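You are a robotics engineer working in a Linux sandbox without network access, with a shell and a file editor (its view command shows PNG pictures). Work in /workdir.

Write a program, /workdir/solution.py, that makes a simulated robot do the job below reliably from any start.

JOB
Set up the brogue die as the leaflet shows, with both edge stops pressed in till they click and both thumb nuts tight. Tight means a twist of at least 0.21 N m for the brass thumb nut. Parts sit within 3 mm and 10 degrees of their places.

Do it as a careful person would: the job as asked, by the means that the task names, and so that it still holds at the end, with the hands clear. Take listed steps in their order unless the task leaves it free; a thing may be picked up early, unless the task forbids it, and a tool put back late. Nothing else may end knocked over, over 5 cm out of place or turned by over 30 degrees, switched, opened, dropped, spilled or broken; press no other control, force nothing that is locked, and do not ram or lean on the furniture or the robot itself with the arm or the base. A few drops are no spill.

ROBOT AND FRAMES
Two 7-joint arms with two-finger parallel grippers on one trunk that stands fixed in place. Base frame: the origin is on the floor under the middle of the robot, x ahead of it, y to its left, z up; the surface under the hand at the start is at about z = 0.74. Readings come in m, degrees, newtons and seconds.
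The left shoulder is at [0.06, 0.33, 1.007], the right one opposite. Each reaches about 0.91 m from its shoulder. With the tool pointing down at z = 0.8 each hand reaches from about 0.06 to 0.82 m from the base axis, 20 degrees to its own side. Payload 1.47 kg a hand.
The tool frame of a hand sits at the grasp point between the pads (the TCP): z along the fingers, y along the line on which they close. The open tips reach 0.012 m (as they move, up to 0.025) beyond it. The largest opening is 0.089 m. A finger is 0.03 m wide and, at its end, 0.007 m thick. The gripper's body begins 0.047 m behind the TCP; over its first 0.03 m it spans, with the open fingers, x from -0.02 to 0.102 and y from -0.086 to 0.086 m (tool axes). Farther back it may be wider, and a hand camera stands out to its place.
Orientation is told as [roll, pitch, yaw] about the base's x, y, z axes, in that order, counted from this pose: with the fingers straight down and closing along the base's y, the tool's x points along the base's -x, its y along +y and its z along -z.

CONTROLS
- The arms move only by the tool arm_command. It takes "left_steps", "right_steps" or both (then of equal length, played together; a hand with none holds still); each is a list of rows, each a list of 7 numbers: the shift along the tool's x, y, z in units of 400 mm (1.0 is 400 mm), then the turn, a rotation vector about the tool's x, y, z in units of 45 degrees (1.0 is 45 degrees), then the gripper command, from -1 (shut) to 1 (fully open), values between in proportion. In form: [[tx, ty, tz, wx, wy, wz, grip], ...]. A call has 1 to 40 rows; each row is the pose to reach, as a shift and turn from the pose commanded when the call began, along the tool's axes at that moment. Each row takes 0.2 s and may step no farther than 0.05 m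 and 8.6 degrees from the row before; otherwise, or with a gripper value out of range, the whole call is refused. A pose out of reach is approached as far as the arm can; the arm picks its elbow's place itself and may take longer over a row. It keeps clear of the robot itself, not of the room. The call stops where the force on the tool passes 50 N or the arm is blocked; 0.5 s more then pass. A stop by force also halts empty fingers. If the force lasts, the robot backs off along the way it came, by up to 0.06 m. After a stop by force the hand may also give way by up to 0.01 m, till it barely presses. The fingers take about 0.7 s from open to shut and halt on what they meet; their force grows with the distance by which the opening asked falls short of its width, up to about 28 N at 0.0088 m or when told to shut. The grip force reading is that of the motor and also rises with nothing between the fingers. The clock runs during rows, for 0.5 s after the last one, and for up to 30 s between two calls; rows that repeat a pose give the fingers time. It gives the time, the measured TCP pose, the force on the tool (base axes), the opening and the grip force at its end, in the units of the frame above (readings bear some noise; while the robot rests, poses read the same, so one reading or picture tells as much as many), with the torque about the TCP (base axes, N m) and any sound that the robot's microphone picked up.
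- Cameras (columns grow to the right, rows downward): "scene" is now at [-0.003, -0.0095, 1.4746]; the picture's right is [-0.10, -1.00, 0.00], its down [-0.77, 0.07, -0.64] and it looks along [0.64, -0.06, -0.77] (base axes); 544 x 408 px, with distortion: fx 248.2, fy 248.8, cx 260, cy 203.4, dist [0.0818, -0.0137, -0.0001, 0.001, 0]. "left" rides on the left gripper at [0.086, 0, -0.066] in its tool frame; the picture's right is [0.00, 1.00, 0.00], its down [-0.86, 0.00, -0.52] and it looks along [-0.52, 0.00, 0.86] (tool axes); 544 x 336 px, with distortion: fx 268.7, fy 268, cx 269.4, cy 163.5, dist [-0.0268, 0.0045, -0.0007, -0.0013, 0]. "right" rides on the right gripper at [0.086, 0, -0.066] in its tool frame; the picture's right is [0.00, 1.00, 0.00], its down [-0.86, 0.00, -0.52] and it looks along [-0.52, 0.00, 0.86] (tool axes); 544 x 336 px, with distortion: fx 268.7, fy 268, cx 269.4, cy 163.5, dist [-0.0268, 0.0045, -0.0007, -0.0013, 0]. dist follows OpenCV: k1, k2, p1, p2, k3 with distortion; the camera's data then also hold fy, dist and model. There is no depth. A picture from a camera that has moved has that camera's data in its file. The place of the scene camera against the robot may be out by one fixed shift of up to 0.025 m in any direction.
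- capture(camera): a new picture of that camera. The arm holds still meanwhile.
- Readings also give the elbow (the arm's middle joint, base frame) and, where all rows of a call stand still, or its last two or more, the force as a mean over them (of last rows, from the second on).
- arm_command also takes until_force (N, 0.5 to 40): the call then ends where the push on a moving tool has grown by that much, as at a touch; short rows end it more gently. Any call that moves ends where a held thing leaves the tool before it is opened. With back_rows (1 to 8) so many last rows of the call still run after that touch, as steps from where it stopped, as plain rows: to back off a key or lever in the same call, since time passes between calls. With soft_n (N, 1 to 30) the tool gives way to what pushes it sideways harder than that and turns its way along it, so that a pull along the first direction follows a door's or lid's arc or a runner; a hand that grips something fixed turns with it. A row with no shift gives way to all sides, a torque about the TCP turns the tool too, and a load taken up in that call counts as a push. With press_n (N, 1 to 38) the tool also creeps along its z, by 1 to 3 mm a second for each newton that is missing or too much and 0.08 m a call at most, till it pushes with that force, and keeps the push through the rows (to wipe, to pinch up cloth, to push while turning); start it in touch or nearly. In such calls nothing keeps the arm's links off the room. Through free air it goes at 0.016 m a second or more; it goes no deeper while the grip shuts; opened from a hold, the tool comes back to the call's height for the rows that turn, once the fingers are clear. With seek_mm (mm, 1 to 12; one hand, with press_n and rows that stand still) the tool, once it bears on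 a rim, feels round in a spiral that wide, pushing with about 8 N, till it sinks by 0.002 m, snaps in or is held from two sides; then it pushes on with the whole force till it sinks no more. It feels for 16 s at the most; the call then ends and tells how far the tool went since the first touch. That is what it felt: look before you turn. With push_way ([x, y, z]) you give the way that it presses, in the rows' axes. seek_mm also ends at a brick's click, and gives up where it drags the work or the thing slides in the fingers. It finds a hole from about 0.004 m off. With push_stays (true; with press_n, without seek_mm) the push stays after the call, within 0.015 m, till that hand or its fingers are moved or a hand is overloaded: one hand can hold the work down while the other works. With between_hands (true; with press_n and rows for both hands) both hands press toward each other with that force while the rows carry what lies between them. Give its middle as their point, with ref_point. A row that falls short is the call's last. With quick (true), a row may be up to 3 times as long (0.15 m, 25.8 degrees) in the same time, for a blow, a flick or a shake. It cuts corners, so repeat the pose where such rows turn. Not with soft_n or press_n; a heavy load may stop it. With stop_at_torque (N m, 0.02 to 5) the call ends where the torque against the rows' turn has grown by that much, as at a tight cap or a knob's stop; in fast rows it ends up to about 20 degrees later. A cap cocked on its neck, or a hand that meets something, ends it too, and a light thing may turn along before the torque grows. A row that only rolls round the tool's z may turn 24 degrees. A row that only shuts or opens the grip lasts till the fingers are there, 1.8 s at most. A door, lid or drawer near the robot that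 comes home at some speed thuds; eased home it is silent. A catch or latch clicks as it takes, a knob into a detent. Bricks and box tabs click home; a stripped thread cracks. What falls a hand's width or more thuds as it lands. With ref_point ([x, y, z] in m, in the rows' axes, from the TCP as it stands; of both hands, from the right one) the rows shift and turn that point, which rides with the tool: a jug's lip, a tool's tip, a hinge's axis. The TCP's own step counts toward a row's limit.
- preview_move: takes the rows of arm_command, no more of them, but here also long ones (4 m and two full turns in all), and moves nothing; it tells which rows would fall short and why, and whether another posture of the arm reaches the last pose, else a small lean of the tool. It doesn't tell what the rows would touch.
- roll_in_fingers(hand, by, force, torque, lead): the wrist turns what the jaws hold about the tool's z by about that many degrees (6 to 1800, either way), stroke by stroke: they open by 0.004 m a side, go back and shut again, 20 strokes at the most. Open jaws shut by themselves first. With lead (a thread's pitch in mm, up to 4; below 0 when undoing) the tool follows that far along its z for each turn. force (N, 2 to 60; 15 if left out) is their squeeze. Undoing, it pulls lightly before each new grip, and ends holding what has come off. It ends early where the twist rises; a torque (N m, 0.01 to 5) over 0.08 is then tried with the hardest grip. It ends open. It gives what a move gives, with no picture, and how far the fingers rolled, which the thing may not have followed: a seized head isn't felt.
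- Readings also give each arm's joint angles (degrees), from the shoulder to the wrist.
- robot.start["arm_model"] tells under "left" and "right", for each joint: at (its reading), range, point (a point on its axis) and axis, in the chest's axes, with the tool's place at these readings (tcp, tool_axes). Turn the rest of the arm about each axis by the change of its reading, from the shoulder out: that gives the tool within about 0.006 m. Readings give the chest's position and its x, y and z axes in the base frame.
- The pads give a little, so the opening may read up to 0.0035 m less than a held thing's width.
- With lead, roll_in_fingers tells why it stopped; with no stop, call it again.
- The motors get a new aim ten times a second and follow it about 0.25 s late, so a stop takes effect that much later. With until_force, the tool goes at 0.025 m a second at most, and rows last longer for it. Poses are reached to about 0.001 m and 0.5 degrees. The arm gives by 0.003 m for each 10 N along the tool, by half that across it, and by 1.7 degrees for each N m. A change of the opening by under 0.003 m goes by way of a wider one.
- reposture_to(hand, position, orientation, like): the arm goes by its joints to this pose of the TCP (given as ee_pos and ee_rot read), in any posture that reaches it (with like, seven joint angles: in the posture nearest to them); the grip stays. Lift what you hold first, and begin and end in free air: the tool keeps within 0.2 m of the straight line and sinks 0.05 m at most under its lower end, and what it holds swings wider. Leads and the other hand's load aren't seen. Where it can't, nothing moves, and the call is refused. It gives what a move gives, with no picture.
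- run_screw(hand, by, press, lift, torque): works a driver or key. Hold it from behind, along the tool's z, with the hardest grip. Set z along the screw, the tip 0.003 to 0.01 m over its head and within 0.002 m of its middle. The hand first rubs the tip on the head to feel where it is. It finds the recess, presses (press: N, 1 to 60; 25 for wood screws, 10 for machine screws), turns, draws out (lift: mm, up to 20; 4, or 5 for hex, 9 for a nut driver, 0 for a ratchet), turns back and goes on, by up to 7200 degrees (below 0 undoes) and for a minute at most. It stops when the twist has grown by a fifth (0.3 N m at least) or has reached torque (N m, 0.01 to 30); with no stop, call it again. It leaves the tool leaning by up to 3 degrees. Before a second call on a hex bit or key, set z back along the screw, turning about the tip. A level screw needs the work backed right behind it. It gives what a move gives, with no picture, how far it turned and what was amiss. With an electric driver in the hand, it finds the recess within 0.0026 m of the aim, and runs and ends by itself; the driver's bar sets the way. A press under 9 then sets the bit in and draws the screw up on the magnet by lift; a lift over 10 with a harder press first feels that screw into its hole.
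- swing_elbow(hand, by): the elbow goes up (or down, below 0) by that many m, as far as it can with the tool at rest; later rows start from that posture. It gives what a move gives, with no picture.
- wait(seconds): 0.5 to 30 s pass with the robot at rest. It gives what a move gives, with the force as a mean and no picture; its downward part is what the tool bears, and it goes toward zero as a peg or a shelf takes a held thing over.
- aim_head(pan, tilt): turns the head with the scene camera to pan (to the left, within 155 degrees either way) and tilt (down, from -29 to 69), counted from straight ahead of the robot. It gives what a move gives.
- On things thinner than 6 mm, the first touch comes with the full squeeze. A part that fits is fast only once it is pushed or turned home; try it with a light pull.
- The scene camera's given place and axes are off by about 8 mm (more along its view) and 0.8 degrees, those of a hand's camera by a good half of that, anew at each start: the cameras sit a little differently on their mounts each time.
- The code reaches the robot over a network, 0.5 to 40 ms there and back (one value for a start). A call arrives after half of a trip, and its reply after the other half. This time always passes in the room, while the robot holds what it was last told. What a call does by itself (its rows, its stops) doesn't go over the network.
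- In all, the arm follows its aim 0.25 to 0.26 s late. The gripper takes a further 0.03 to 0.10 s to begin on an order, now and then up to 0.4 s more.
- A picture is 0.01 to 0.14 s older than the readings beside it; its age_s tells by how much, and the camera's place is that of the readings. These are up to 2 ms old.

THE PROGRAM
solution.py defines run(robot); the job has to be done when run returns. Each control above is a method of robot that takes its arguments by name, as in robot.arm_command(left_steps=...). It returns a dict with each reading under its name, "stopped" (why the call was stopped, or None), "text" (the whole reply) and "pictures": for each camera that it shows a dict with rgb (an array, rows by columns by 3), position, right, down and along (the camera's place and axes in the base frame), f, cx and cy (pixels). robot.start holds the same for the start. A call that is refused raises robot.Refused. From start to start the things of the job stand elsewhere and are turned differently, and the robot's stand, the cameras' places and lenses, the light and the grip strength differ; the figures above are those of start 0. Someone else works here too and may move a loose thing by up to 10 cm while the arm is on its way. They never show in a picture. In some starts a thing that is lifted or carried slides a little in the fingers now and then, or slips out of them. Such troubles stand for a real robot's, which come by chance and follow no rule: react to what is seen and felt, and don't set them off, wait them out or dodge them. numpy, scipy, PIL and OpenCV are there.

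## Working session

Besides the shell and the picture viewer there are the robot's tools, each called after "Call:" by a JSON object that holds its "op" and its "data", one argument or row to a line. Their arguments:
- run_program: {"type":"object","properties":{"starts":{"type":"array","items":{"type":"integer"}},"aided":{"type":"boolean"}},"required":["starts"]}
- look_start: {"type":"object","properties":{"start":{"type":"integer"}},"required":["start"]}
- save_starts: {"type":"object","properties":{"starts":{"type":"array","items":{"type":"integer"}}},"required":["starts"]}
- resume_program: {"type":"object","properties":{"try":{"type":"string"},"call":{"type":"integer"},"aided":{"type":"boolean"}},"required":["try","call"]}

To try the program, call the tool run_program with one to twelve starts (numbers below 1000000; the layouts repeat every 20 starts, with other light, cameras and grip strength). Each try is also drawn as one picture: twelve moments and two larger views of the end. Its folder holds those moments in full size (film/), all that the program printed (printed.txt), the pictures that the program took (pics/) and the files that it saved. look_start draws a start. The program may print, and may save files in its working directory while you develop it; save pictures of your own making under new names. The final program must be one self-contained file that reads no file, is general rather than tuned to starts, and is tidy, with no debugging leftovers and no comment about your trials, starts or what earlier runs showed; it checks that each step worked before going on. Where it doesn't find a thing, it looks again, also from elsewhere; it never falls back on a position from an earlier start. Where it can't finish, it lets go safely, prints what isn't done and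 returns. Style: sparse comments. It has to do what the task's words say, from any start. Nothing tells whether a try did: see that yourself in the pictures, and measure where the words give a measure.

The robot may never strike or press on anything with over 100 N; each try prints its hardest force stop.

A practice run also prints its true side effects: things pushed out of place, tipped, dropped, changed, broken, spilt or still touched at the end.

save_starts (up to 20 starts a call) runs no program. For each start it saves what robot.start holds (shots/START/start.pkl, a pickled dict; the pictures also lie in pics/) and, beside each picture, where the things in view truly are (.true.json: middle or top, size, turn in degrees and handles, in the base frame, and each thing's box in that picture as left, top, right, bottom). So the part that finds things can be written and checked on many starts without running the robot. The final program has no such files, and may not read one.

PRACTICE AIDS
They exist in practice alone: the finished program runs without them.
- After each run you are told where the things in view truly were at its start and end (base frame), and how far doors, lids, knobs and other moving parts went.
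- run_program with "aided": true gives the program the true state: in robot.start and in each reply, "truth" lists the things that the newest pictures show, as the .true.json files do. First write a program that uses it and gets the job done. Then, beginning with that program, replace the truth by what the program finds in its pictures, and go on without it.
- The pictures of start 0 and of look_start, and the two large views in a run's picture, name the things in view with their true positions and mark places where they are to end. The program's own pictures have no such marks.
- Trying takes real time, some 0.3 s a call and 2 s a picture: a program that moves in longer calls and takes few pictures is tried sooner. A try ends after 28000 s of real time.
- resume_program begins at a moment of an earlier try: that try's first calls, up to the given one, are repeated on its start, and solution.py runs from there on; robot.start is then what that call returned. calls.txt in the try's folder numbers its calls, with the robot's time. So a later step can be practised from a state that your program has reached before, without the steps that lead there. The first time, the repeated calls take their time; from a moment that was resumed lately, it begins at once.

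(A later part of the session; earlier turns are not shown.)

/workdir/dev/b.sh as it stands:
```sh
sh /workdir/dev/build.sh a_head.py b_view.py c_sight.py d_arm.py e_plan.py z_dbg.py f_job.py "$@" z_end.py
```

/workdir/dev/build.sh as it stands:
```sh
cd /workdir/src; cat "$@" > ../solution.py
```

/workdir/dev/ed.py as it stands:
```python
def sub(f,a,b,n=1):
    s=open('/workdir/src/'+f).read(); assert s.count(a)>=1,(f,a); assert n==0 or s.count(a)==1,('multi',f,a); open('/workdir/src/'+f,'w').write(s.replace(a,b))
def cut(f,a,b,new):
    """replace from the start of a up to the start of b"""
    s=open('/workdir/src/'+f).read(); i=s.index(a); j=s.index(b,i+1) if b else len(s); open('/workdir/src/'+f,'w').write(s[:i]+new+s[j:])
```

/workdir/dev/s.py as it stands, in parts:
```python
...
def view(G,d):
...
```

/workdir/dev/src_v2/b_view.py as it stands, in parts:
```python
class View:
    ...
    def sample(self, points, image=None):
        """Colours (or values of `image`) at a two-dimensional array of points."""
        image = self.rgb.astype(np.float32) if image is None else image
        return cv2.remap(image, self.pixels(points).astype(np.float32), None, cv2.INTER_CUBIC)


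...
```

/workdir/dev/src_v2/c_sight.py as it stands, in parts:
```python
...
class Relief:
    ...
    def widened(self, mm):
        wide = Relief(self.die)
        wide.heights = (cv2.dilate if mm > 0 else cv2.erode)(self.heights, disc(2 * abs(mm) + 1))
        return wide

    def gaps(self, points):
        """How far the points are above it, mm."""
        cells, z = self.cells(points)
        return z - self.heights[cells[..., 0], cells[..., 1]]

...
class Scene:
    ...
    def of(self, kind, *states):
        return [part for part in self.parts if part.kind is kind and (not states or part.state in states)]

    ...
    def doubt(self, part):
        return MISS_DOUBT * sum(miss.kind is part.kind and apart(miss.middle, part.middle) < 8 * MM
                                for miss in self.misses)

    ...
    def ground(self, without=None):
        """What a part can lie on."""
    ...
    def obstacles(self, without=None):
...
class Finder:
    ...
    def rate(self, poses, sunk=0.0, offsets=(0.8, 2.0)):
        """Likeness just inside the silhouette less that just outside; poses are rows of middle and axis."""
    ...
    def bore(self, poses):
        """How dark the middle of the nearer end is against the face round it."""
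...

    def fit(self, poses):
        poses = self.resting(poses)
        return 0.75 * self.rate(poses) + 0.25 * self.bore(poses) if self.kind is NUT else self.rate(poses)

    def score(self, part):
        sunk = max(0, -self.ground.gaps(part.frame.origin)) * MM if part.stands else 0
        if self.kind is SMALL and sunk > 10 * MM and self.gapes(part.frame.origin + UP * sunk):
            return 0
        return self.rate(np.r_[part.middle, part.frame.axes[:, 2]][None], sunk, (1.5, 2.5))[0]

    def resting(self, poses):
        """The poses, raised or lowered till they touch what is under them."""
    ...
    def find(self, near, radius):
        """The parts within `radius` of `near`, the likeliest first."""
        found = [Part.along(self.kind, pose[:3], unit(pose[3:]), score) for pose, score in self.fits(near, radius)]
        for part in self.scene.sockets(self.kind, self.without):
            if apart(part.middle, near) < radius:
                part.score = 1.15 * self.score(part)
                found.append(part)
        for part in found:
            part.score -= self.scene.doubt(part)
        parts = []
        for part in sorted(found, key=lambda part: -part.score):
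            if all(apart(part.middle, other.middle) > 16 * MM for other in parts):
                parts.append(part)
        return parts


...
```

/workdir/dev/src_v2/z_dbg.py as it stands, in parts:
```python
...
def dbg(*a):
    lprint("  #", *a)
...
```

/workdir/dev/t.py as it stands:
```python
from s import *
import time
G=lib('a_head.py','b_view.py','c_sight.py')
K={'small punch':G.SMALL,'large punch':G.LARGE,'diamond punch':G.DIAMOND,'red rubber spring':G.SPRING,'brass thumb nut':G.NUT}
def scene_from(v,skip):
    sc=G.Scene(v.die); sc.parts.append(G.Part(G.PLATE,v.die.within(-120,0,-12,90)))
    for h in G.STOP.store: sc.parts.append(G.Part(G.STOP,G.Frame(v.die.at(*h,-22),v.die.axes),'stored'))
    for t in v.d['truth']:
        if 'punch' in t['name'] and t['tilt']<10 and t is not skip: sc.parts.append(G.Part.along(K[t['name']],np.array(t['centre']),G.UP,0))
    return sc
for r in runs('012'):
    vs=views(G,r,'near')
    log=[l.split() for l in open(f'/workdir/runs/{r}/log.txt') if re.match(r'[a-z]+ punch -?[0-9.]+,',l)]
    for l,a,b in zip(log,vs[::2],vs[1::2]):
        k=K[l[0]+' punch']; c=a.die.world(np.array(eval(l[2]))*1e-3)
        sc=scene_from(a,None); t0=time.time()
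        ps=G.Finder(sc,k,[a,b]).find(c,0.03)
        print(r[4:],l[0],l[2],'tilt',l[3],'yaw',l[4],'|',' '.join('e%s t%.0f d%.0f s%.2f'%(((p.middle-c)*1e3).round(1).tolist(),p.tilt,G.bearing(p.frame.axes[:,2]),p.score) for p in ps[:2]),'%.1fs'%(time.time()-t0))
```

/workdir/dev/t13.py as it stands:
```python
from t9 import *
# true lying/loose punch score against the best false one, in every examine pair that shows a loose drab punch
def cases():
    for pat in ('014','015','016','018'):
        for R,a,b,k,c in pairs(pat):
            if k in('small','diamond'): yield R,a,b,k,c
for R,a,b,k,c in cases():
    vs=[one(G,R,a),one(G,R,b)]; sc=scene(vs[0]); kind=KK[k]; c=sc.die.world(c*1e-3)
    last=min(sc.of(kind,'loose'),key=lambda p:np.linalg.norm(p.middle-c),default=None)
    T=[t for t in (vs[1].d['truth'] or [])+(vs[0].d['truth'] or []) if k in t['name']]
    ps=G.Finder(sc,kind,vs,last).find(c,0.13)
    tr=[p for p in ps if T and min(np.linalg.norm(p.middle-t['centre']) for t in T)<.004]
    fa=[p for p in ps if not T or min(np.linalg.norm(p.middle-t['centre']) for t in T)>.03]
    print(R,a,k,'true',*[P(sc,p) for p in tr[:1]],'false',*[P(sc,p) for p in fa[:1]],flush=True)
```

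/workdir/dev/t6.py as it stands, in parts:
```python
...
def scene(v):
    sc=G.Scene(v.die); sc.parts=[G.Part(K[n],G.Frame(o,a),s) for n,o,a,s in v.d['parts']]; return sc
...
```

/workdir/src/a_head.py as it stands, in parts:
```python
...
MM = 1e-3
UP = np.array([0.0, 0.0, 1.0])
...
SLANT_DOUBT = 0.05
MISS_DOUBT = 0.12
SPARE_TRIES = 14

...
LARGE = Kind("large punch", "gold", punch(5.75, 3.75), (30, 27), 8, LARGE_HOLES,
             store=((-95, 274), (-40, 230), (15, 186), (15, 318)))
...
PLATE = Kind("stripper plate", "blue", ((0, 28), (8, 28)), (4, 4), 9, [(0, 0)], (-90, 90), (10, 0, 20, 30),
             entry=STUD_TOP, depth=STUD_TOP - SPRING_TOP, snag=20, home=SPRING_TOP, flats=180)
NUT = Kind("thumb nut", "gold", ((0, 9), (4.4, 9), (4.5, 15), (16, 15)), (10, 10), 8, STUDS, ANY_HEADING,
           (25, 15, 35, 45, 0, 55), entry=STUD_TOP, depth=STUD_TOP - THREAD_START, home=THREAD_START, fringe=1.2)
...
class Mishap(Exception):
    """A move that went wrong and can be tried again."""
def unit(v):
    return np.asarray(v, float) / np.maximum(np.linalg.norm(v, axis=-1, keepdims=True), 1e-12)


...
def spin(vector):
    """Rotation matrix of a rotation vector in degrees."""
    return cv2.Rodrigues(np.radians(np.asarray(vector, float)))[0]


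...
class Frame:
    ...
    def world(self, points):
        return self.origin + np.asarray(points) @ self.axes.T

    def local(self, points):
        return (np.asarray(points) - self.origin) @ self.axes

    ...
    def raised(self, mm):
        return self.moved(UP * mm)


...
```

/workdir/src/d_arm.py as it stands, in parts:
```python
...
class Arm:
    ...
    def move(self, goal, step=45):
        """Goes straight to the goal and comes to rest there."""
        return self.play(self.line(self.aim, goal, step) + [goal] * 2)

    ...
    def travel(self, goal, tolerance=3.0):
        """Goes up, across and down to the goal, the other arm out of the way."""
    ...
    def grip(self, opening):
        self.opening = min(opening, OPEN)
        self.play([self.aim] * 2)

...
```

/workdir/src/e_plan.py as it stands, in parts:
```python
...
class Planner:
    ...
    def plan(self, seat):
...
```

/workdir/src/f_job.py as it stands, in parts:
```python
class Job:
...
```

```bash
cd /workdir/dev; python t.py > t_before.txt; python - <<'E'
from ed import *
sub('c_sight.py','''    def fit(self, poses):
        poses = self.resting(poses)
        return 0.75 * self.rate(poses) + 0.25 * self.bore(poses) if self.kind is NUT else self.rate(poses)
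''','''    def streak(self, poses):
        """How much the likeness goes on beyond one of the ends, as it does along an edge's shadow."""
        steps = self.kind.length / 2 + np.arange(6, 19, 3)[:, None] * MM
        ends = [poses[:, None, :3] + way * unit(poses[:, None, 3:]) * steps for way in (1, -1)]
        return np.max([np.mean([view.sample(end, image)[..., 0] for view, image in zip(self.views, self.maps)], (0, 2))
                       for end in ends], 0)

    def fit(self, poses):
        poses = self.resting(poses)
        if self.kind is NUT:
            return 0.75 * self.rate(poses) + 0.25 * self.bore(poses)
        return self.rate(poses) - (0.3 * self.streak(poses) if self.kind.drab else 0)
''')
E
python t13.py | cut -c1-130 | awk 'NR%2==0' & python t.py > t_after.txt; wait; paste -d'\n' <(grep -v large t_before.txt | cut -c1-130) <(grep -v large t_after.txt | cut -d'|' -f2 | cut -c1-90)
```

```text
014_start10 27 small true false [[-1.0, 93.9, 4.2] t90 d-130 s0.25]
014_start10 33 small true [[-216.4, 177.2, -11.5] t0 d0 s0.35] false [[-151.8, 94.3, -2.6] t90 d97 s0.34]
014_start10 39 small true [[-216.3, 177.2, -11.5] t0 d0 s0.29] false [[-152.3, 92.8, -2.6] t90 d98 s0.34]
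014_start10 45 small true [[-216.4, 177.0, -11.5] t0 d0 s0.25] false [[-152.2, 92.3, -2.6] t90 d98 s0.33]
014_start10 51 small true [[-216.4, 176.9, -11.5] t0 d0 s0.27] false [[-151.8, 95.5, -2.6] t90 d97 s0.34]
014_start10 57 small true [[-216.3, 177.0, -11.5] t0 d0 s0.28] false [[-152.3, 93.6, -2.6] t90 d98 s0.34]
014_start10 63 small true [[-216.4, 177.3, -11.5] t0 d0 s0.29] false [[-152.3, 97.1, -2.6] t90 d97 s0.36]
016_start29 34 diamond true [[-0.0, -88.0, 10.0] t0 d0 s1.00] false [[126.9, -80.5, -16.5] t90 d126 s0.11]
018_start41 38 small true false [[-176.0, 178.6, -31.8] t90 d85 s0.36]
018_start41 42 small true [[-208.7, 159.1, -11.5] t0 d0 s0.36] false [[-151.7, 94.4, -3.8] t90 d97 s0.45]
018_start43 30 small true false [[-175.9, 182.6, -31.8] t90 d84 s0.36]
018_start43 34 small true false [[-176.0, 186.3, -31.8] t90 d84 s0.35]
018_start43 38 small true [[-211.6, 240.1, -31.8] t90 d75 s0.58] false [[-173.7, 329.4, -22.0] t90 d95 s0.24]
018_start43 42 small true [[-95.0, 230.0, 2.5] t0 d0 s0.79] false [[-176.0, 183.3, -31.8] t90 d84 s0.37]
start16 small 34.1,45.3,4.0 tilt 90 yaw -83.0 | e[0.7, -1.2, 0.2] t90 d8 s0.60 e[-10.8, 26.6, 0.2] t90 d-37 s0.39 5.7s
 e[0.7, -1.2, 0.2] t90 d8 s0.60 e[-21.1, -1.3, 6.0] t0 d0 s0.28 6.0s
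start16 small 35.3,-41.7,4.0 tilt 90 yaw -86.0 | e[0.8, 0.2, 0.2] t90 d5 s0.59 e[11.6, -19.7, 0.2] t90 d-85 s0.38 5.6s
 e[0.9, 0.2, 0.2] t90 d5 s0.59 e[-9.3, -15.7, 0.2] t90 d169 s0.37 6.5s
start16 small 15.0,76.2,4.0 tilt 90 yaw -128.0 | e[0.3, 1.5, 0.2] t90 d-37 s0.49 e[-16.2, 26.8, 0.2] t90 d-89 s0.35 5.5s
 e[0.4, 1.5, 0.2] t90 d-37 s0.34 e[-14.9, 27.2, 0.2] t90 d-79 s0.24 5.8s
start16 diamond -61.9,26.1,-17.0 tilt 90 yaw -85.0 | e[-0.8, -1.6, 0.5] t90 d-175 s0.70 e[17.0, -0.0, 19.5] t0 d0 s0.27 5.8s
 e[-0.8, -1.6, 0.5] t90 d-175 s0.70 e[-18.7, -5.1, 15.7] t90 d-151 s0.08 4.9s
start17 small 32.1,-41.9,3.8 tilt 90 yaw -81.0 | e[0.8, -0.3, 0.4] t90 d9 s0.65 e[-19.1, -2.1, 6.2] t0 d0 s0.41 6.5s
 e[0.8, -0.3, 0.4] t90 d9 s0.66 e[-19.1, -2.1, 6.2] t0 d0 s0.41 5.3s
start17 small 32.1,3.1,3.8 tilt 90 yaw -82.0 | e[-0.7, -1.2, 0.4] t90 d8 s0.58 e[-26.1, -3.3, 0.4] t90 d-2 s0.40 5.5s
 e[0.5, -1.0, 0.4] t90 d9 s0.57 e[-7.5, -16.4, 0.4] t90 d180 s0.33 5.7s
start17 small 11.0,73.1,3.8 tilt 90 yaw -138.0 | e[-0.7, -1.5, 0.4] t90 d-49 s0.62 e[-10.5, 25.1, 0.4] t90 d101 s0.31 6.2s
 e[-0.7, -1.5, 0.4] t90 d-49 s0.62 e[-9.0, 15.2, 0.4] t90 d-66 s0.26 5.4s
start17 diamond -76.0,31.0,-8.2 tilt 66 yaw -107.0 | e[-0.5, -0.1, 0.2] t70 d163 s0.64 e[17.3, -5.8, -8.3] t90 d-26 s0.29 5.2s
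 e[-0.5, -0.1, 0.2] t70 d164 s0.61 e[18.5, -5.8, -8.3] t90 d-34 s0.19 5.4s
start19 small 15.9,77.9,4.2 tilt 90 yaw -130.0 | e[-0.1, 0.8, 0.0] t90 d-40 s0.51 e[-17.3, 27.8, 0.0] t90 d94 s0.36 6.2s
 e[-0.3, 0.9, 0.0] t90 d-40 s0.50 e[-11.8, 12.6, 0.0] t90 d116 s0.27 5.6s
start19 diamond -76.1,29.8,-7.8 tilt 66 yaw -101.0 | e[0.0, -0.1, -0.3] t70 d168 s0.64 e[17.0, 0.6, 7.8] t90 d-173 s0.21 5.4s
 e[0.0, -0.1, -0.3] t70 d168 s0.64 e[17.6, -3.5, -8.7] t90 d153 s0.22 5.6s
start19 diamond -70.4,312.8,-7.8 tilt 90 yaw -121.0 | e[0.7, -0.2, -0.7] t90 d149 s0.79 e[14.8, -8.8, -0.7] t90 d-31 s0.49 5.1s
 e[0.7, -0.2, -0.7] t90 d149 s0.79 e[14.8, -8.4, -0.7] t90 d165 s0.27 5.7s
start20 diamond -81.0,23.8,-3.9 tilt 57 yaw -97.0 | e[-0.4, 0.3, -0.8] t57 d171 s0.62 e[-17.7, 0.6, 5.4] t90 d-177 s0.31 6.8s
 e[-0.4, 0.3, -0.9] t57 d171 s0.53 e[-17.6, 0.6, 5.4] t90 d-178 s0.22 5.5s
```

```bash
cd /workdir/dev; python - <<'E'
from ed import *
cut('c_sight.py','''    def streak(self''','''    def score(self''','''    def fit(self, poses):
        poses = self.resting(poses)
        return 0.75 * self.rate(poses) + 0.25 * self.bore(poses) if self.kind is NUT else self.rate(poses)

    def skirts(self, part):
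        """Whether the part lies along a step, whose shadow can pass for steel."""
        side = unit(np.cross(part.frame.axes[:, 2], UP)) * 11 * MM
        ends = part.frame.world([[0, 0, 0], UP * part.kind.length])
        return np.all(np.abs(self.ground.gaps(ends + side) - self.ground.gaps(ends - side)) > 3)

''')
sub('c_sight.py','''            part.score -= self.scene.doubt(part)
''','''            part.score -= self.scene.doubt(part) + EDGE_DOUBT * (self.kind.drab and self.skirts(part))
''')
sub('a_head.py','MISS_DOUBT = 0.12\n','EDGE_DOUBT = 0.17\nMISS_DOUBT = 0.12\n')
sub('c_sight.py','part.middle) < 8 * MM','part.middle) < 12 * MM')
E
python t13.py | cut -c1-130 | awk 'NR%3==0' & python t.py > t_after.txt; wait; grep -v large t_after.txt | cut -d'|' -f2 | cut -c1-90
```

```text
014_start10 30 small true [[-216.3, 176.9, -11.5] t0 d0 s0.62] false [[-149.5, 114.0, -2.6] t90 d89 s0.23]
014_start10 39 small true [[-216.3, 177.2, -11.5] t0 d0 s0.59] false [[-151.9, 107.1, -2.6] t90 d-98 s0.32]
014_start10 48 small true [[-216.6, 177.0, -11.5] t0 d0 s0.62] false [[-150.2, 115.1, -2.6] t90 d85 s0.28]
014_start10 57 small true [[-216.3, 177.1, -11.5] t0 d0 s0.58] false [[-151.6, 104.8, -2.6] t90 d92 s0.34]
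015_start10 35 diamond true [[-0.0, 88.0, 10.0] t0 d0 s0.93] false [[111.7, 30.7, -16.5] t90 d-94 s0.23]
018_start41 38 small true false [[-97.0, 127.6, 20.7] t0 d0 s0.23]
018_start41 44 small true [[-208.7, 158.9, -11.5] t0 d0 s0.63] false [[-151.5, 112.5, -3.8] t90 d85 s0.32]
018_start43 34 small true false [[-176.3, 181.0, -31.8] t90 d-88 s0.26]
018_start43 40 small true [[-210.0, 240.4, -31.8] t90 d75 s0.58] false [[-173.0, 334.4, -31.8] t90 d90 s0.22]
 e[0.7, -1.2, 0.2] t90 d8 s0.60 e[-10.8, 26.6, 0.2] t90 d-37 s0.39 5.5s
 e[0.8, 0.2, 0.2] t90 d5 s0.59 e[-9.2, -15.8, 0.2] t90 d169 s0.37 5.7s
 e[0.3, 1.5, 0.2] t90 d-37 s0.49 e[-16.2, 26.8, 0.2] t90 d-89 s0.35 5.3s
 e[-0.8, -1.6, 0.5] t90 d-175 s0.70 e[17.0, -0.0, 19.5] t0 d0 s0.27 4.6s
 e[0.8, -0.3, 0.4] t90 d9 s0.65 e[-19.1, -2.1, 6.2] t0 d0 s0.41 5.2s
 e[-0.7, -1.2, 0.4] t90 d8 s0.58 e[-26.1, -3.3, 0.4] t90 d-2 s0.40 5.5s
 e[-0.7, -1.5, 0.4] t90 d-49 s0.62 e[-10.5, 25.1, 0.4] t90 d101 s0.31 5.2s
 e[-0.5, -0.1, 0.2] t70 d163 s0.64 e[17.3, -5.8, -8.3] t90 d-26 s0.29 5.0s
 e[-0.1, 0.8, 0.0] t90 d-40 s0.51 e[-17.3, 27.8, 0.0] t90 d94 s0.36 5.4s
 e[0.0, -0.1, -0.3] t70 d168 s0.64 e[17.0, 0.6, 7.8] t90 d-173 s0.21 5.0s
 e[0.7, -0.2, -0.7] t90 d149 s0.79 e[14.8, -8.8, -0.7] t90 d-31 s0.49 5.1s
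 e[-0.4, 0.3, -0.8] t57 d171 s0.62 e[-17.7, 0.6, 5.4] t90 d-177 s0.31 5.2s
```

```bash
cd /workdir/dev; cat > ../src/x_drop.py <<'E'


_put = Job.put
_state = {}
def _careless_put(self, plan):
    kind, arm = plan.part.kind, plan.arm
    rng = _state.setdefault("rng", np.random.default_rng(int(self.scene.die.origin[0] * 1e7)))
    turn = _state.setdefault(kind.name, int(rng.integers(len(kind.seats) * (2 if kind in (LARGE, PLATE) else 1))))
    if plan.purpose != "seat" or len(self.scene.of(kind, "seated")) != turn:
        return _put(self, plan)
    _state[kind.name] = -1
    t = rng.uniform(0.15, 0.85)
    point = plan.spun.origin * (1 - t) + plan.target.origin * t + np.r_[rng.normal(size=2) * 0.015, 0]
    top = -self.scene.obstacles(plan.part).widened(25).gaps(point * [1, 1, 0] + UP * self.scene.die.origin[2])
    axes = plan.target.axes @ plan.hold.axes
    if kind is not PLATE:
        axes = spin(UP * rng.uniform(-30, 30)) @ axes @ spin([0, rng.choice([-25, 20]), 0])
    foot = np.r_[point[:2], self.scene.die.origin[2] + (top + 12) * MM]
    arm.travel(Frame(foot - axes @ arm.load, axes))
    dbg("LET GO", kind.name, np.round(self.scene.die.local(foot) / MM))
    load, arm.load = arm.load, None
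    arm.grip(plan.width + 25 * MM)
    arm.move(arm.aim.raised(30))
    arm.grip(0)
    arm.load = load
    raise Mishap("let go for practice")
Job.put = _careless_put
E
sh b.sh x_drop.py
```

```text
(no output)
```

Call:
{"op": "run_program", "data": {
  "starts": [42,45,47,50,56,59],
  "aided": true
}}

```text
start 42: the program ran to its end; ended at 2235 s after 802 calls; force stops 0; side effects: none; picture: runs/019_start42/film.png
truly, at the start (base frame, m): large punch middle [0.54, 0.244, 0.778], turned -90.0 degrees; large punch middle [0.595, 0.2, 0.778], turned -90.0 degrees; large punch middle [0.65, 0.288, 0.778], turned -90.0 degrees; large punch middle [0.65, 0.156, 0.778], turned -90.0 degrees; small punch middle [0.54, 0.288, 0.778], turned -90.0 degrees; small punch middle [0.54, 0.2, 0.778], turned -90.0 degrees; small punch middle [0.595, 0.244, 0.778], turned -90.0 degrees; small punch middle [0.595, 0.156, 0.778], turned -90.0 degrees; small punch middle [0.65, 0.244, 0.778], turned -90.0 degrees; small punch middle [0.65, 0.2, 0.778], turned -90.0 degrees; diamond punch middle [0.54, 0.156, 0.778], turned -90.0 degrees; diamond punch middle [0.595, 0.288, 0.778], turned -90.0 degrees; blue stripper plate middle [0.515, -0.03, 0.768], turned -90.0 degrees; red rubber spring middle [0.722, 0.003, 0.768], turned -29.0 degrees; red rubber spring middle [0.473, -0.308, 0.768], turned 30.0 degrees; brass thumb nut middle [0.559, -0.375, 0.762], turned -126.0 degrees
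truly, at the end (base frame, m): large punch middle [0.635, -0.096, 0.786], turned 123.0 degrees; large punch middle [0.634, -0.052, 0.786], turned -79.0 degrees; large punch middle [0.635, 0.036, 0.786], turned -91.0 degrees; large punch middle [0.635, -0.008, 0.786], turned -77.0 degrees; small punch middle [0.647, -0.03, 0.786], turned -146.0 degrees; small punch middle [0.647, -0.074, 0.786], turned -135.0 degrees; small punch middle [0.621, -0.073, 0.786], turned -125.0 degrees; small punch middle [0.648, 0.014, 0.786], turned -135.0 degrees; small punch middle [0.622, 0.014, 0.786], turned -88.0 degrees; small punch middle [0.622, -0.029, 0.786], turned 169.0 degrees; diamond punch middle [0.634, -0.118, 0.786], turned -45.0 degrees; diamond punch middle [0.635, 0.058, 0.786], turned -135.0 degrees; blue stripper plate middle [0.635, -0.029, 0.808], turned -90.0 degrees; brass thumb nut middle [0.634, -0.146, 0.82], turned 163.0 degrees; yellow edge stop middle [0.672, 0.036, 0.792], turned -91.0 degrees; brass thumb nut middle [0.635, 0.086, 0.82], turned 3.0 degrees
small punch: let go for practice; looking again
large punch: let go for practice; looking again
diamond punch: let go for practice; looking again
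edge stop: let go for practice; looking again
spring: let go for practice; looking again
thumb nut: let go for practice; looking again
thumb nut: it is no longer where it was; looking again
Stopped: a thumb nut did not come tight. Not done: tightening the thumb nuts.

start 45: the program ran to its end; ended at 1241 s after 519 calls; force stops 1, the hardest at 50 N; side effects: none; picture: runs/019_start45/film.png
truly, at the start (base frame, m): large punch middle [0.54, 0.244, 0.778], turned -90.0 degrees; large punch middle [0.595, 0.2, 0.778], turned -90.0 degrees; large punch middle [0.65, 0.288, 0.778], turned -90.0 degrees; large punch middle [0.65, 0.156, 0.778], turned -90.0 degrees; small punch middle [0.54, 0.288, 0.778], turned -90.0 degrees; small punch middle [0.54, 0.2, 0.778], turned -90.0 degrees; small punch middle [0.595, 0.244, 0.778], turned -90.0 degrees; small punch middle [0.595, 0.156, 0.778], turned -90.0 degrees; small punch middle [0.65, 0.244, 0.778], turned -90.0 degrees; small punch middle [0.65, 0.2, 0.778], turned -90.0 degrees; diamond punch middle [0.54, 0.156, 0.778], turned -90.0 degrees; diamond punch middle [0.595, 0.288, 0.778], turned -90.0 degrees; blue stripper plate middle [0.515, -0.03, 0.768], turned -90.0 degrees; red rubber spring middle [0.713, -0.274, 0.768], turned 153.0 degrees; red rubber spring middle [0.496, -0.189, 0.768], turned -78.0 degrees; brass thumb nut middle [0.757, -0.151, 0.762], turned 91.0 degrees
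truly, at the end (base frame, m): large punch middle [0.54, 0.244, 0.778], turned -90.0 degrees; large punch middle [0.595, 0.2, 0.778], turned -90.0 degrees; large punch middle [0.65, 0.288, 0.778], turned -90.0 degrees; small punch middle [0.632, -0.028, 0.786], turned -139.0 degrees; small punch middle [0.637, -0.071, 0.786], turned -116.0 degrees; small punch middle [0.626, 0.016, 0.786], turned -7.0 degrees; small punch middle [0.636, -0.001, 0.78], turned 73.0 degrees; small punch middle [0.606, 0.034, 0.786], turned -139.0 degrees; diamond punch middle [0.54, 0.156, 0.778], turned -90.0 degrees; diamond punch middle [0.595, 0.288, 0.778], turned -90.0 degrees; blue stripper plate middle [0.515, -0.03, 0.768], turned -90.0 degrees; red rubber spring middle [0.496, -0.189, 0.768], turned -78.0 degrees; brass thumb nut middle [0.757, -0.151, 0.762], turned 91.0 degrees; yellow edge stop middle [0.68, -0.258, 0.781], turned -90.0 degrees; brass thumb nut middle [0.419, -0.026, 0.748], turned 66.0 degrees; yellow edge stop middle [0.68, -0.322, 0.781], turned -90.0 degrees
small punch: let go for practice; looking again
small punch: something is in the fingers' way; looking again
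small punch: the fingers did not shut on it; looking again
small punch: it slipped out of the fingers; looking again
small punch: it slipped out of the fingers; looking again
small punch: it did not go in; looking again
small punch: the fingers did not shut on it; looking again
small punch: it did not go in; looking again
small punch: it slipped out of the fingers; looking again
small punch: it is not home; looking again
small punch: it slipped out of the fingers; looking again
small punch: it slipped out of the fingers; looking again
small punch: it slipped out of the fingers; looking again
small punch: it is not home; looking again
small punch: it is not home; looking again
Stopped: a small punch could not be put in its place. Not done: small punch, large punch, diamond punch, edge stop, spring, stripper plate, thumb nut, tightening the thumb nuts.

start 47: the program ran to its end; ended at 1293 s after 630 calls; force stops 0; side effects: none; picture: runs/019_start47/film.png
truly, at the start (base frame, m): large punch middle [0.54, 0.244, 0.778], turned -90.0 degrees; large punch middle [0.595, 0.2, 0.778], turned -90.0 degrees; large punch middle [0.65, 0.288, 0.778], turned -90.0 degrees; large punch middle [0.65, 0.156, 0.778], turned -90.0 degrees; small punch middle [0.54, 0.288, 0.778], turned -90.0 degrees; small punch middle [0.54, 0.2, 0.778], turned -90.0 degrees; small punch middle [0.595, 0.244, 0.778], turned -90.0 degrees; small punch middle [0.595, 0.156, 0.778], turned -90.0 degrees; small punch middle [0.65, 0.244, 0.778], turned -90.0 degrees; small punch middle [0.65, 0.2, 0.778], turned -90.0 degrees; diamond punch middle [0.54, 0.156, 0.778], turned -90.0 degrees; diamond punch middle [0.595, 0.288, 0.778], turned -90.0 degrees; blue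 stripper plate middle [0.515, -0.03, 0.768], turned -90.0 degrees; red rubber spring middle [0.735, -0.3, 0.768], turned 123.0 degrees; red rubber spring middle [0.756, -0.168, 0.768], turned 64.0 degrees; brass thumb nut middle [0.738, -0.008, 0.762], turned 130.0 degrees
truly, at the end (base frame, m): small punch middle [0.648, -0.03, 0.786], turned -149.0 degrees; small punch middle [0.648, -0.074, 0.786], turned -146.0 degrees; small punch middle [0.648, 0.014, 0.786], turned -128.0 degrees; blue stripper plate middle [0.613, -0.043, 0.802], turned -90.0 degrees; red rubber spring middle [0.635, 0.086, 0.79], turned 120.0 degrees; brass thumb nut middle [0.738, -0.008, 0.762], turned 130.0 degrees; yellow edge stop middle [0.672, 0.036, 0.792], turned -90.0 degrees; brass thumb nut middle [0.591, -0.37, 0.762], turned 110.0 degrees; yellow edge stop middle [0.672, -0.096, 0.792], turned -34.0 degrees; black heel top piece middle [0.507, -0.457, 0.759], turned 0.0 degrees; orange heel lift middle [0.503, -0.538, 0.758], turned 0.0 degrees; left-foot cork filler middle [0.613, -0.457, 0.757], turned 0.0 degrees; cream heel lift middle [0.583, -0.538, 0.758], turned 0.0 degrees; left-foot parts board middle [0.625, -0.557, 0.747], turned -90.0 degrees; red heel lift middle [0.668, -0.538, 0.758], turned 0.0 degrees; left-foot treaded outsole middle [0.62, -0.64, 0.758], turned 0.0 degrees
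small punch: let go for practice; looking again
large punch: let go for practice; looking again
diamond punch: let go for practice; looking again
edge stop: let go for practice; looking again
spring: let go for practice; looking again
stripper plate: let go for practice; looking again
Stopped: a stripper plate was not found. Not done: stripper plate, thumb nut, tightening the thumb nuts.

start 50: the program ran to its end; ended at 1774 s after 698 calls; force stops 0; side effects: none; picture: runs/019_start50/film.png
truly, at the start (base frame, m): large punch middle [0.54, 0.244, 0.778], turned -90.0 degrees; large punch middle [0.595, 0.2, 0.778], turned -90.0 degrees; large punch middle [0.65, 0.288, 0.778], turned -90.0 degrees; large punch middle [0.65, 0.156, 0.778], turned -90.0 degrees; small punch middle [0.54, 0.288, 0.778], turned -90.0 degrees; small punch middle [0.54, 0.2, 0.778], turned -90.0 degrees; small punch middle [0.595, 0.244, 0.778], turned -90.0 degrees; small punch middle [0.595, 0.156, 0.778], turned -90.0 degrees; small punch middle [0.65, 0.244, 0.778], turned -90.0 degrees; small punch middle [0.65, 0.2, 0.778], turned -90.0 degrees; diamond punch middle [0.54, 0.156, 0.778], turned -90.0 degrees; diamond punch middle [0.595, 0.288, 0.778], turned -90.0 degrees; blue stripper plate middle [0.515, -0.03, 0.768], turned -90.0 degrees; red rubber spring middle [0.439, -0.023, 0.75], turned -91.0 degrees; red rubber spring middle [0.797, -0.267, 0.75], turned -85.0 degrees; brass thumb nut middle [0.522, -0.205, 0.762], turned 69.0 degrees
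truly, at the end (base frame, m): large punch middle [0.635, 0.036, 0.786], turned -78.0 degrees; large punch middle [0.634, -0.008, 0.786], turned 124.0 degrees; small punch middle [0.547, 0.079, 0.758], turned -18.0 degrees; small punch middle [0.647, 0.014, 0.786], turned -137.0 degrees; small punch middle [0.622, -0.03, 0.786], turned -101.0 degrees; diamond punch middle [0.611, 0.188, 0.787], turned 162.0 degrees; blue stripper plate middle [0.634, -0.03, 0.808], turned -90.0 degrees; brass thumb nut middle [0.634, -0.146, 0.82], turned -27.0 degrees; yellow edge stop middle [0.672, 0.036, 0.792], turned -90.0 degrees; brass thumb nut middle [0.635, 0.086, 0.82], turned -164.0 degrees; black heel top piece middle [0.508, -0.457, 0.759], turned 0.0 degrees; orange heel lift middle [0.503, -0.538, 0.758], turned 0.0 degrees; left-foot cork filler middle [0.614, -0.456, 0.757], turned 0.0 degrees; cream heel lift middle [0.583, -0.538, 0.758], turned 0.0 degrees; left-foot parts board middle [0.625, -0.556, 0.747], turned -90.0 degrees; red heel lift middle [0.668, -0.538, 0.758], turned 0.0 degrees
small punch: let go for practice; looking again
small punch: the fingers did not shut on it; looking again
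large punch: let go for practice; looking again
diamond punch: let go for practice; looking again
diamond punch: the fingers did not shut on it; looking again
diamond punch: it slipped out of the fingers; looking again
edge stop: let go for practice; looking again
spring: let go for practice; looking again
thumb nut: let go for practice; looking again
The die is set up: punches in, edge stops clicked, plate on its springs, thumb nuts tight.

start 56: the program ran to its end; ended at 748 s after 357 calls; force stops 0; side effects: die large2 on the floor; picture: runs/019_start56/film.png
truly, at the start (base frame, m): large punch middle [0.59, 0.294, 0.778], turned -90.0 degrees; large punch middle [0.645, 0.25, 0.778], turned -90.0 degrees; large punch middle [0.7, 0.338, 0.778], turned -90.0 degrees; large punch middle [0.7, 0.206, 0.778], turned -90.0 degrees; small punch middle [0.59, 0.338, 0.778], turned -90.0 degrees; small punch middle [0.59, 0.25, 0.778], turned -90.0 degrees; small punch middle [0.645, 0.294, 0.778], turned -90.0 degrees; small punch middle [0.645, 0.206, 0.778], turned -90.0 degrees; small punch middle [0.7, 0.294, 0.778], turned -90.0 degrees; small punch middle [0.7, 0.25, 0.778], turned -90.0 degrees; diamond punch middle [0.59, 0.206, 0.778], turned -90.0 degrees; diamond punch middle [0.645, 0.338, 0.778], turned -90.0 degrees; blue stripper plate middle [0.565, 0.02, 0.768], turned -90.0 degrees; red rubber spring middle [0.488, -0.246, 0.75], turned -91.0 degrees; red rubber spring middle [0.775, -0.167, 0.768], turned 78.0 degrees; brass thumb nut middle [0.786, -0.245, 0.762], turned -51.0 degrees
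truly, at the end (base frame, m): large punch middle [0.685, -0.046, 0.786], turned -134.0 degrees; large punch middle [0.685, -0.002, 0.786], turned -57.0 degrees; large punch middle [0.685, 0.043, 0.786], turned -79.0 degrees; small punch middle [0.698, -0.024, 0.786], turned -45.0 degrees; small punch middle [0.716, 0.037, 0.781], turned -109.0 degrees; small punch middle [0.698, 0.064, 0.786], turned -90.0 degrees; small punch middle [0.698, 0.02, 0.786], turned -79.0 degrees; small punch middle [0.672, 0.064, 0.786], turned -100.0 degrees; small punch middle [0.672, -0.024, 0.786], turned -90.0 degrees; diamond punch middle [0.59, 0.206, 0.778], turned -90.0 degrees; diamond punch middle [0.645, 0.338, 0.778], turned -90.0 degrees; blue stripper plate middle [0.565, 0.02, 0.768], turned -90.0 degrees; red rubber spring middle [0.488, -0.246, 0.75], turned -91.0 degrees; red rubber spring middle [0.775, -0.167, 0.768], turned 78.0 degrees; brass thumb nut middle [0.786, -0.245, 0.762], turned -51.0 degrees; yellow edge stop middle [0.73, -0.208, 0.781], turned -90.0 degrees
small punch: let go for practice; looking again
large punch: let go for practice; looking again
large punch: it slipped out of the fingers; looking again
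large punch: it slipped out of the fingers; looking again
large punch: it slipped out of the fingers; looking again
Stopped: a large punch was not found. Not done: large punch, diamond punch, edge stop, spring, stripper plate, thumb nut, tightening the thumb nuts.

start 59: the program ran to its end; ended at 721 s after 336 calls; force stops 0; side effects: none; picture: runs/019_start59/film.png
truly, at the start (base frame, m): large punch middle [0.59, 0.244, 0.778], turned -90.0 degrees; large punch middle [0.645, 0.2, 0.778], turned -90.0 degrees; large punch middle [0.7, 0.288, 0.778], turned -90.0 degrees; large punch middle [0.7, 0.156, 0.778], turned -90.0 degrees; small punch middle [0.59, 0.288, 0.778], turned -90.0 degrees; small punch middle [0.59, 0.2, 0.778], turned -90.0 degrees; small punch middle [0.645, 0.244, 0.778], turned -90.0 degrees; small punch middle [0.645, 0.156, 0.778], turned -90.0 degrees; small punch middle [0.7, 0.244, 0.778], turned -90.0 degrees; small punch middle [0.7, 0.2, 0.778], turned -90.0 degrees; diamond punch middle [0.59, 0.156, 0.778], turned -90.0 degrees; diamond punch middle [0.645, 0.288, 0.778], turned -90.0 degrees; blue stripper plate middle [0.565, -0.03, 0.768], turned -90.0 degrees; red rubber spring middle [0.484, -0.36, 0.75], turned 91.0 degrees; red rubber spring middle [0.563, -0.213, 0.768], turned -160.0 degrees; brass thumb nut middle [0.666, -0.379, 0.762], turned -129.0 degrees
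truly, at the end (base frame, m): large punch middle [0.685, -0.052, 0.786], turned -78.0 degrees; large punch middle [0.685, 0.036, 0.786], turned -91.0 degrees; large punch middle [0.685, -0.008, 0.786], turned -79.0 degrees; small punch middle [0.698, -0.03, 0.786], turned -133.0 degrees; small punch middle [0.698, -0.074, 0.786], turned -135.0 degrees; small punch middle [0.698, 0.014, 0.786], turned -90.0 degrees; small punch middle [0.672, 0.014, 0.786], turned 34.0 degrees; small punch middle [0.672, -0.03, 0.786], turned -80.0 degrees; diamond punch middle [0.711, 0.11, 0.759], turned 0.0 degrees; blue stripper plate middle [0.565, -0.03, 0.768], turned -90.0 degrees; red rubber spring middle [0.484, -0.36, 0.75], turned 91.0 degrees; red rubber spring middle [0.563, -0.213, 0.768], turned -160.0 degrees; brass thumb nut middle [0.666, -0.379, 0.762], turned -129.0 degrees; yellow edge stop middle [0.73, -0.258, 0.781], turned -90.0 degrees; brass thumb nut middle [0.795, -0.18, 0.762], turned 100.0 degrees; yellow edge stop middle [0.73, -0.322, 0.781], turned -90.0 degrees
small punch: let go for practice; looking again
large punch: let go for practice; looking again
diamond punch: let go for practice; looking again
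diamond punch: the fingers did not shut on it; looking again
Stopped: a diamond punch lies where it cannot be gripped. Not done: diamond punch, edge stop, spring, stripper plate, thumb nut, tightening the thumb nuts.
```

```bash
cd /workdir; L=runs/019_start42/log.txt; grep -n "nut down" $L; a=$(grep -n "nut down" $L | head -1 | cut -d: -f1); sed -n "$((a-24)),$((a+22))p" $L | cut -c1-250 | sed 's/ q[-0-9,]* / /'
```

```text
864:  # nut down 0.64 up 0.50 False
909:  # nut down 0.64 up 0.45 False
954:  # nut down 0.66 up 0.46 False
    692 r 2 t1575 p 635.0,-146.0,842.6 h18 l0 e 0.4,-0.6,0.1 a0.3 F 1.3,-1.7,0.4 T-0.01 w29.9/0.0  
    693 r 36 t1582 p 635.2,-146.1,842.6 h4 l-0 e 0.6,-0.7,0.1 a0.2 F 0.5,-1.8,0.0 T0.04 w29.9/0.0 stop_=0.33 
    694 r 0 t1610 p 634.9,-146.1,842.0 h-145 l-0 e 0.0,0.0,0.0 a0.0 F 0.1,-0.1,-0.3 T0.01 w45.3/45.3  ['fingers rolled: 324.0', 'strokes: 4', 'stopped: the twist at the wrist rose to the torque asked for']
    695 r 11 t1612 p 635.0,-147.0,841.5 h8 l0 e 0.1,-0.9,-0.5 a0.3 F 0.6,-0.7,-0.3 T0.01 w45.3/45.3  
    696 r 4 t1614 p 634.9,-145.3,841.6 h18 l0 e 0.3,0.1,-0.4 a0.2 F -0.2,0.3,0.0 T0.01 w45.3/45.3  
    697 r 2 t1615 p 635.0,-145.8,841.7 h18 l0 e 0.4,-0.4,-0.3 a0.3 F 0.4,-1.0,-0.5 T-0.02 w29.9/0.0  
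    698 r 36 t1623 p 634.7,-145.8,841.6 h4 l-0 e 0.1,-0.4,-0.4 a0.6 F 0.3,-1.6,-0.4 T0.18 w28.7/0.0 stop_=0.33 
    699 r 0 t1688 p 634.8,-145.7,841.1 h-92 l-0 e 0.0,0.0,0.0 a0.0 F 0.4,-1.0,-0.4 T0.01 w44.6/44.6  ['fingers rolled: 686.0', 'strokes: 8', 'stopped: the twist at the wrist rose to the torque asked for']
    700 r 7 t1690 p 634.9,-145.0,840.8 h12 l0 e 0.1,0.7,-0.3 a0.3 F -0.1,0.5,0.2 T-0.03 w44.6/44.6  
    701 r 3 t1691 p 633.6,-144.7,841.2 h18 l-0 e -1.0,0.7,0.1 a0.2 F -0.3,-0.5,0.0 T-0.02 w44.6/44.6  
    702 r 2 t1692 p 634.1,-146.1,841.5 h18 l-0 e -0.5,-0.7,0.4 a0.2 F -0.6,-2.5,0.4 T0.01 w29.9/0.0  
    703 r 36 t1702 p 634.9,-145.7,841.4 h4 l-0 e 0.3,-0.3,0.3 a0.4 F 0.6,-2.2,0.7 T-0.05 w29.7/0.0 stop_=0.33 
    704 r 0 t1714 p 635.2,-145.8,841.5 h-3 l-0 e 0.0,0.0,0.0 a0.0 F -0.1,0.2,0.2 T0.01 w44.5/44.5  ['fingers rolled: 2.0', 'strokes: 2', 'stopped: the twist at the wrist rose to the torque asked for']
    705 r 2 t1715 p 635.1,-145.9,841.8 h19 l0 e -0.1,-0.1,0.3 a0.4 F 0.9,-0.2,0.0 T-0.02 w44.5/44.5  
    706 r 3 t1716 p 634.9,-146.1,841.6 h18 l0 e 0.3,-0.7,0.1 a0.4 F 0.3,0.3,0.2 T0.00 w44.5/44.5  
    707 r 2 t1717 p 634.8,-145.8,841.6 h18 l0 e 0.2,-0.4,0.1 a0.5 F -0.6,-0.7,0.2 T-0.11 w29.9/0.0  
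    708 r 36 t1726 p 634.2,-145.9,841.6 h4 l-0 e -0.4,-0.5,0.1 a0.5 F -0.9,-0.3,0.1 T-0.05 w29.8/0.0 stop_=0.33 
    709 r 0 t1738 p 634.1,-145.9,842.0 h-4 l0 e 0.0,0.0,0.0 a0.0 F -0.4,0.2,0.7 T0.00 w44.8/44.8  ['fingers rolled: 2.0', 'strokes: 2', 'stopped: the twist at the wrist rose to the torque asked for']
    710 r 2 t1739 p 633.8,-145.6,842.6 h19 l0 e -0.3,0.3,0.6 a0.5 F -0.3,-0.5,0.5 T0.03 w44.8/44.8  
    711 r 3 t1740 p 633.9,-145.8,842.8 h18 l0 e -0.7,-0.4,0.8 a0.4 F -0.6,0.7,-0.1 T-0.01 w44.8/44.8  
    712 r 2 t1741 p 634.3,-144.7,842.7 h18 l0 e -0.3,0.7,0.7 a0.4 F -0.1,0.1,-0.6 T0.00 w39.6/40.0  
    713 r 7 t1743 p 635.0,-144.5,874.6 h18 l0 e 0.4,0.9,0.6 a0.4 F -0.6,0.4,0.7 T0.02 w39.6/40.0  
    714 r 15 t1747 p 509.3,-185.8,885.3 h90 l30 e -0.2,-0.6,0.7 a0.2 F 0.4,0.1,0.1 T-0.03 w88.5/89.0  
    pic 095 check
  # nut down 0.64 up 0.50 False
    716 r 13 t1750 p 599.2,-214.4,919.2 h18 l35 e 0.1,0.1,-0.4 a0.2 F 0.3,-0.4,0.4 T0.01 w88.5/89.0  
    pic 096 near
    718 r 6 t1752 p 563.8,-108.1,921.0 h18 l35 e -1.6,1.7,1.4 a0.2 F 0.2,0.7,0.6 T0.01 w88.5/89.0  
    pic 097 near
  # examine thumb[-0.0,-115.0,44.0 tilt0 dir0 s0.98 seated]
    720 r 12 t1759 p 401.0,-412.8,1066.4 h0 l0 e 1.0,-2.8,-0.6 a0.3 F -0.2,0.1,-0.3 T-0.01 w88.5/89.0  
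    721 r 3 t1760 p 400.5,-408.9,1066.5 h0 l0 e 0.5,1.1,-0.5 a0.3 F 0.1,-0.6,-0.7 T-0.02 w88.5/89.0  
    722 l 15 t1764 p 635.6,83.1,867.8 h-23 l0 e 0.6,-1.5,0.9 a0.2 F 0.7,0.2,0.8 T-0.05 w39.6/40.0  
    723 l 3 t1765 p 634.6,83.4,868.2 h-23 l0 e -0.4,-1.2,1.3 a0.2 F -0.5,-0.6,0.4 T0.01 w39.6/40.0  
    724 l 6 t1767 p 634.1,84.3,848.2 h-23 l0 e -0.9,-0.3,1.3 a0.2 F -0.3,0.1,-0.5 T0.04 w39.6/40.0 until=8 
    725 l 2 t1768 p 635.1,85.9,848.8 h-23 l0 e 0.1,1.3,1.9 a0.4 F 1.8,2.5,0.0 T0.01 w29.7/0.0  
    726 l 36 t1776 p 635.0,85.9,848.7 h-37 l0 e 0.0,1.3,1.8 a0.4 F 2.5,1.0,0.7 T0.03 w29.7/0.0 stop_=0.33 
    727 l 0 t1835 p 635.0,86.1,845.9 h-38 l1 e 0.0,0.0,0.0 a0.0 F 0.8,0.2,0.1 T0.05 w44.4/44.4  ['fingers rolled: 900.0', 'strokes: 7']
    728 l 1 t1836 p 634.9,86.8,845.8 h-27 l1 e -0.1,0.7,-0.1 a0.4 F 0.5,-0.5,-0.5 T0.02 w44.4/44.4  
    729 l 3 t1837 p 635.2,85.1,846.7 h-23 l-0 e 0.2,0.5,0.8 a0.4 F -0.5,-0.1,0.0 T0.03 w44.4/44.4  
    730 l 2 t1838 p 635.5,85.9,846.6 h-23 l-0 e 0.5,1.3,0.7 a0.4 F 0.7,1.0,-0.5 T-0.01 w30.3/0.0  
    731 l 36 t1846 p 635.3,85.9,846.5 h-37 l0 e 0.3,1.3,0.6 a0.1 F 1.9,2.0,1.4 T0.07 w30.3/0.0 stop_=0.33 
    732 l 0 t1907 p 635.5,85.8,844.2 h-38 l-1 e 0.0,0.0,0.0 a0.0 F 0.1,0.2,-0.4 T-0.01 w45.1/45.1  ['fingers rolled: 900.0', 'strokes: 7']
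    733 l 1 t1908 p 635.7,85.4,844.1 h-26 l-1 e 0.2,-0.4,-0.1 a0.3 F 0.0,0.6,1.0 T0.03 w45.1/45.1  
    734 l 3 t1909 p 633.9,85.0,843.9 h-23 l0 e -1.1,0.4,-0.3 a0.4 F -1.0,-0.3,0.3 T-0.01 w45.1/45.1  
    735 l 2 t1910 p 634.6,86.3,844.2 h-23 l0 e -0.4,1.7,0.0 a0.5 F 1.5,2.4,0.4 T0.07 w29.0/0.0  
    736 l 36 t1918 p 634.9,86.1,844.2 h-37 l-0 e -0.1,1.5,0.0 a0.5 F 0.3,2.9,-0.7 T0.05 w29.0/0.0 stop_=0.33 
```

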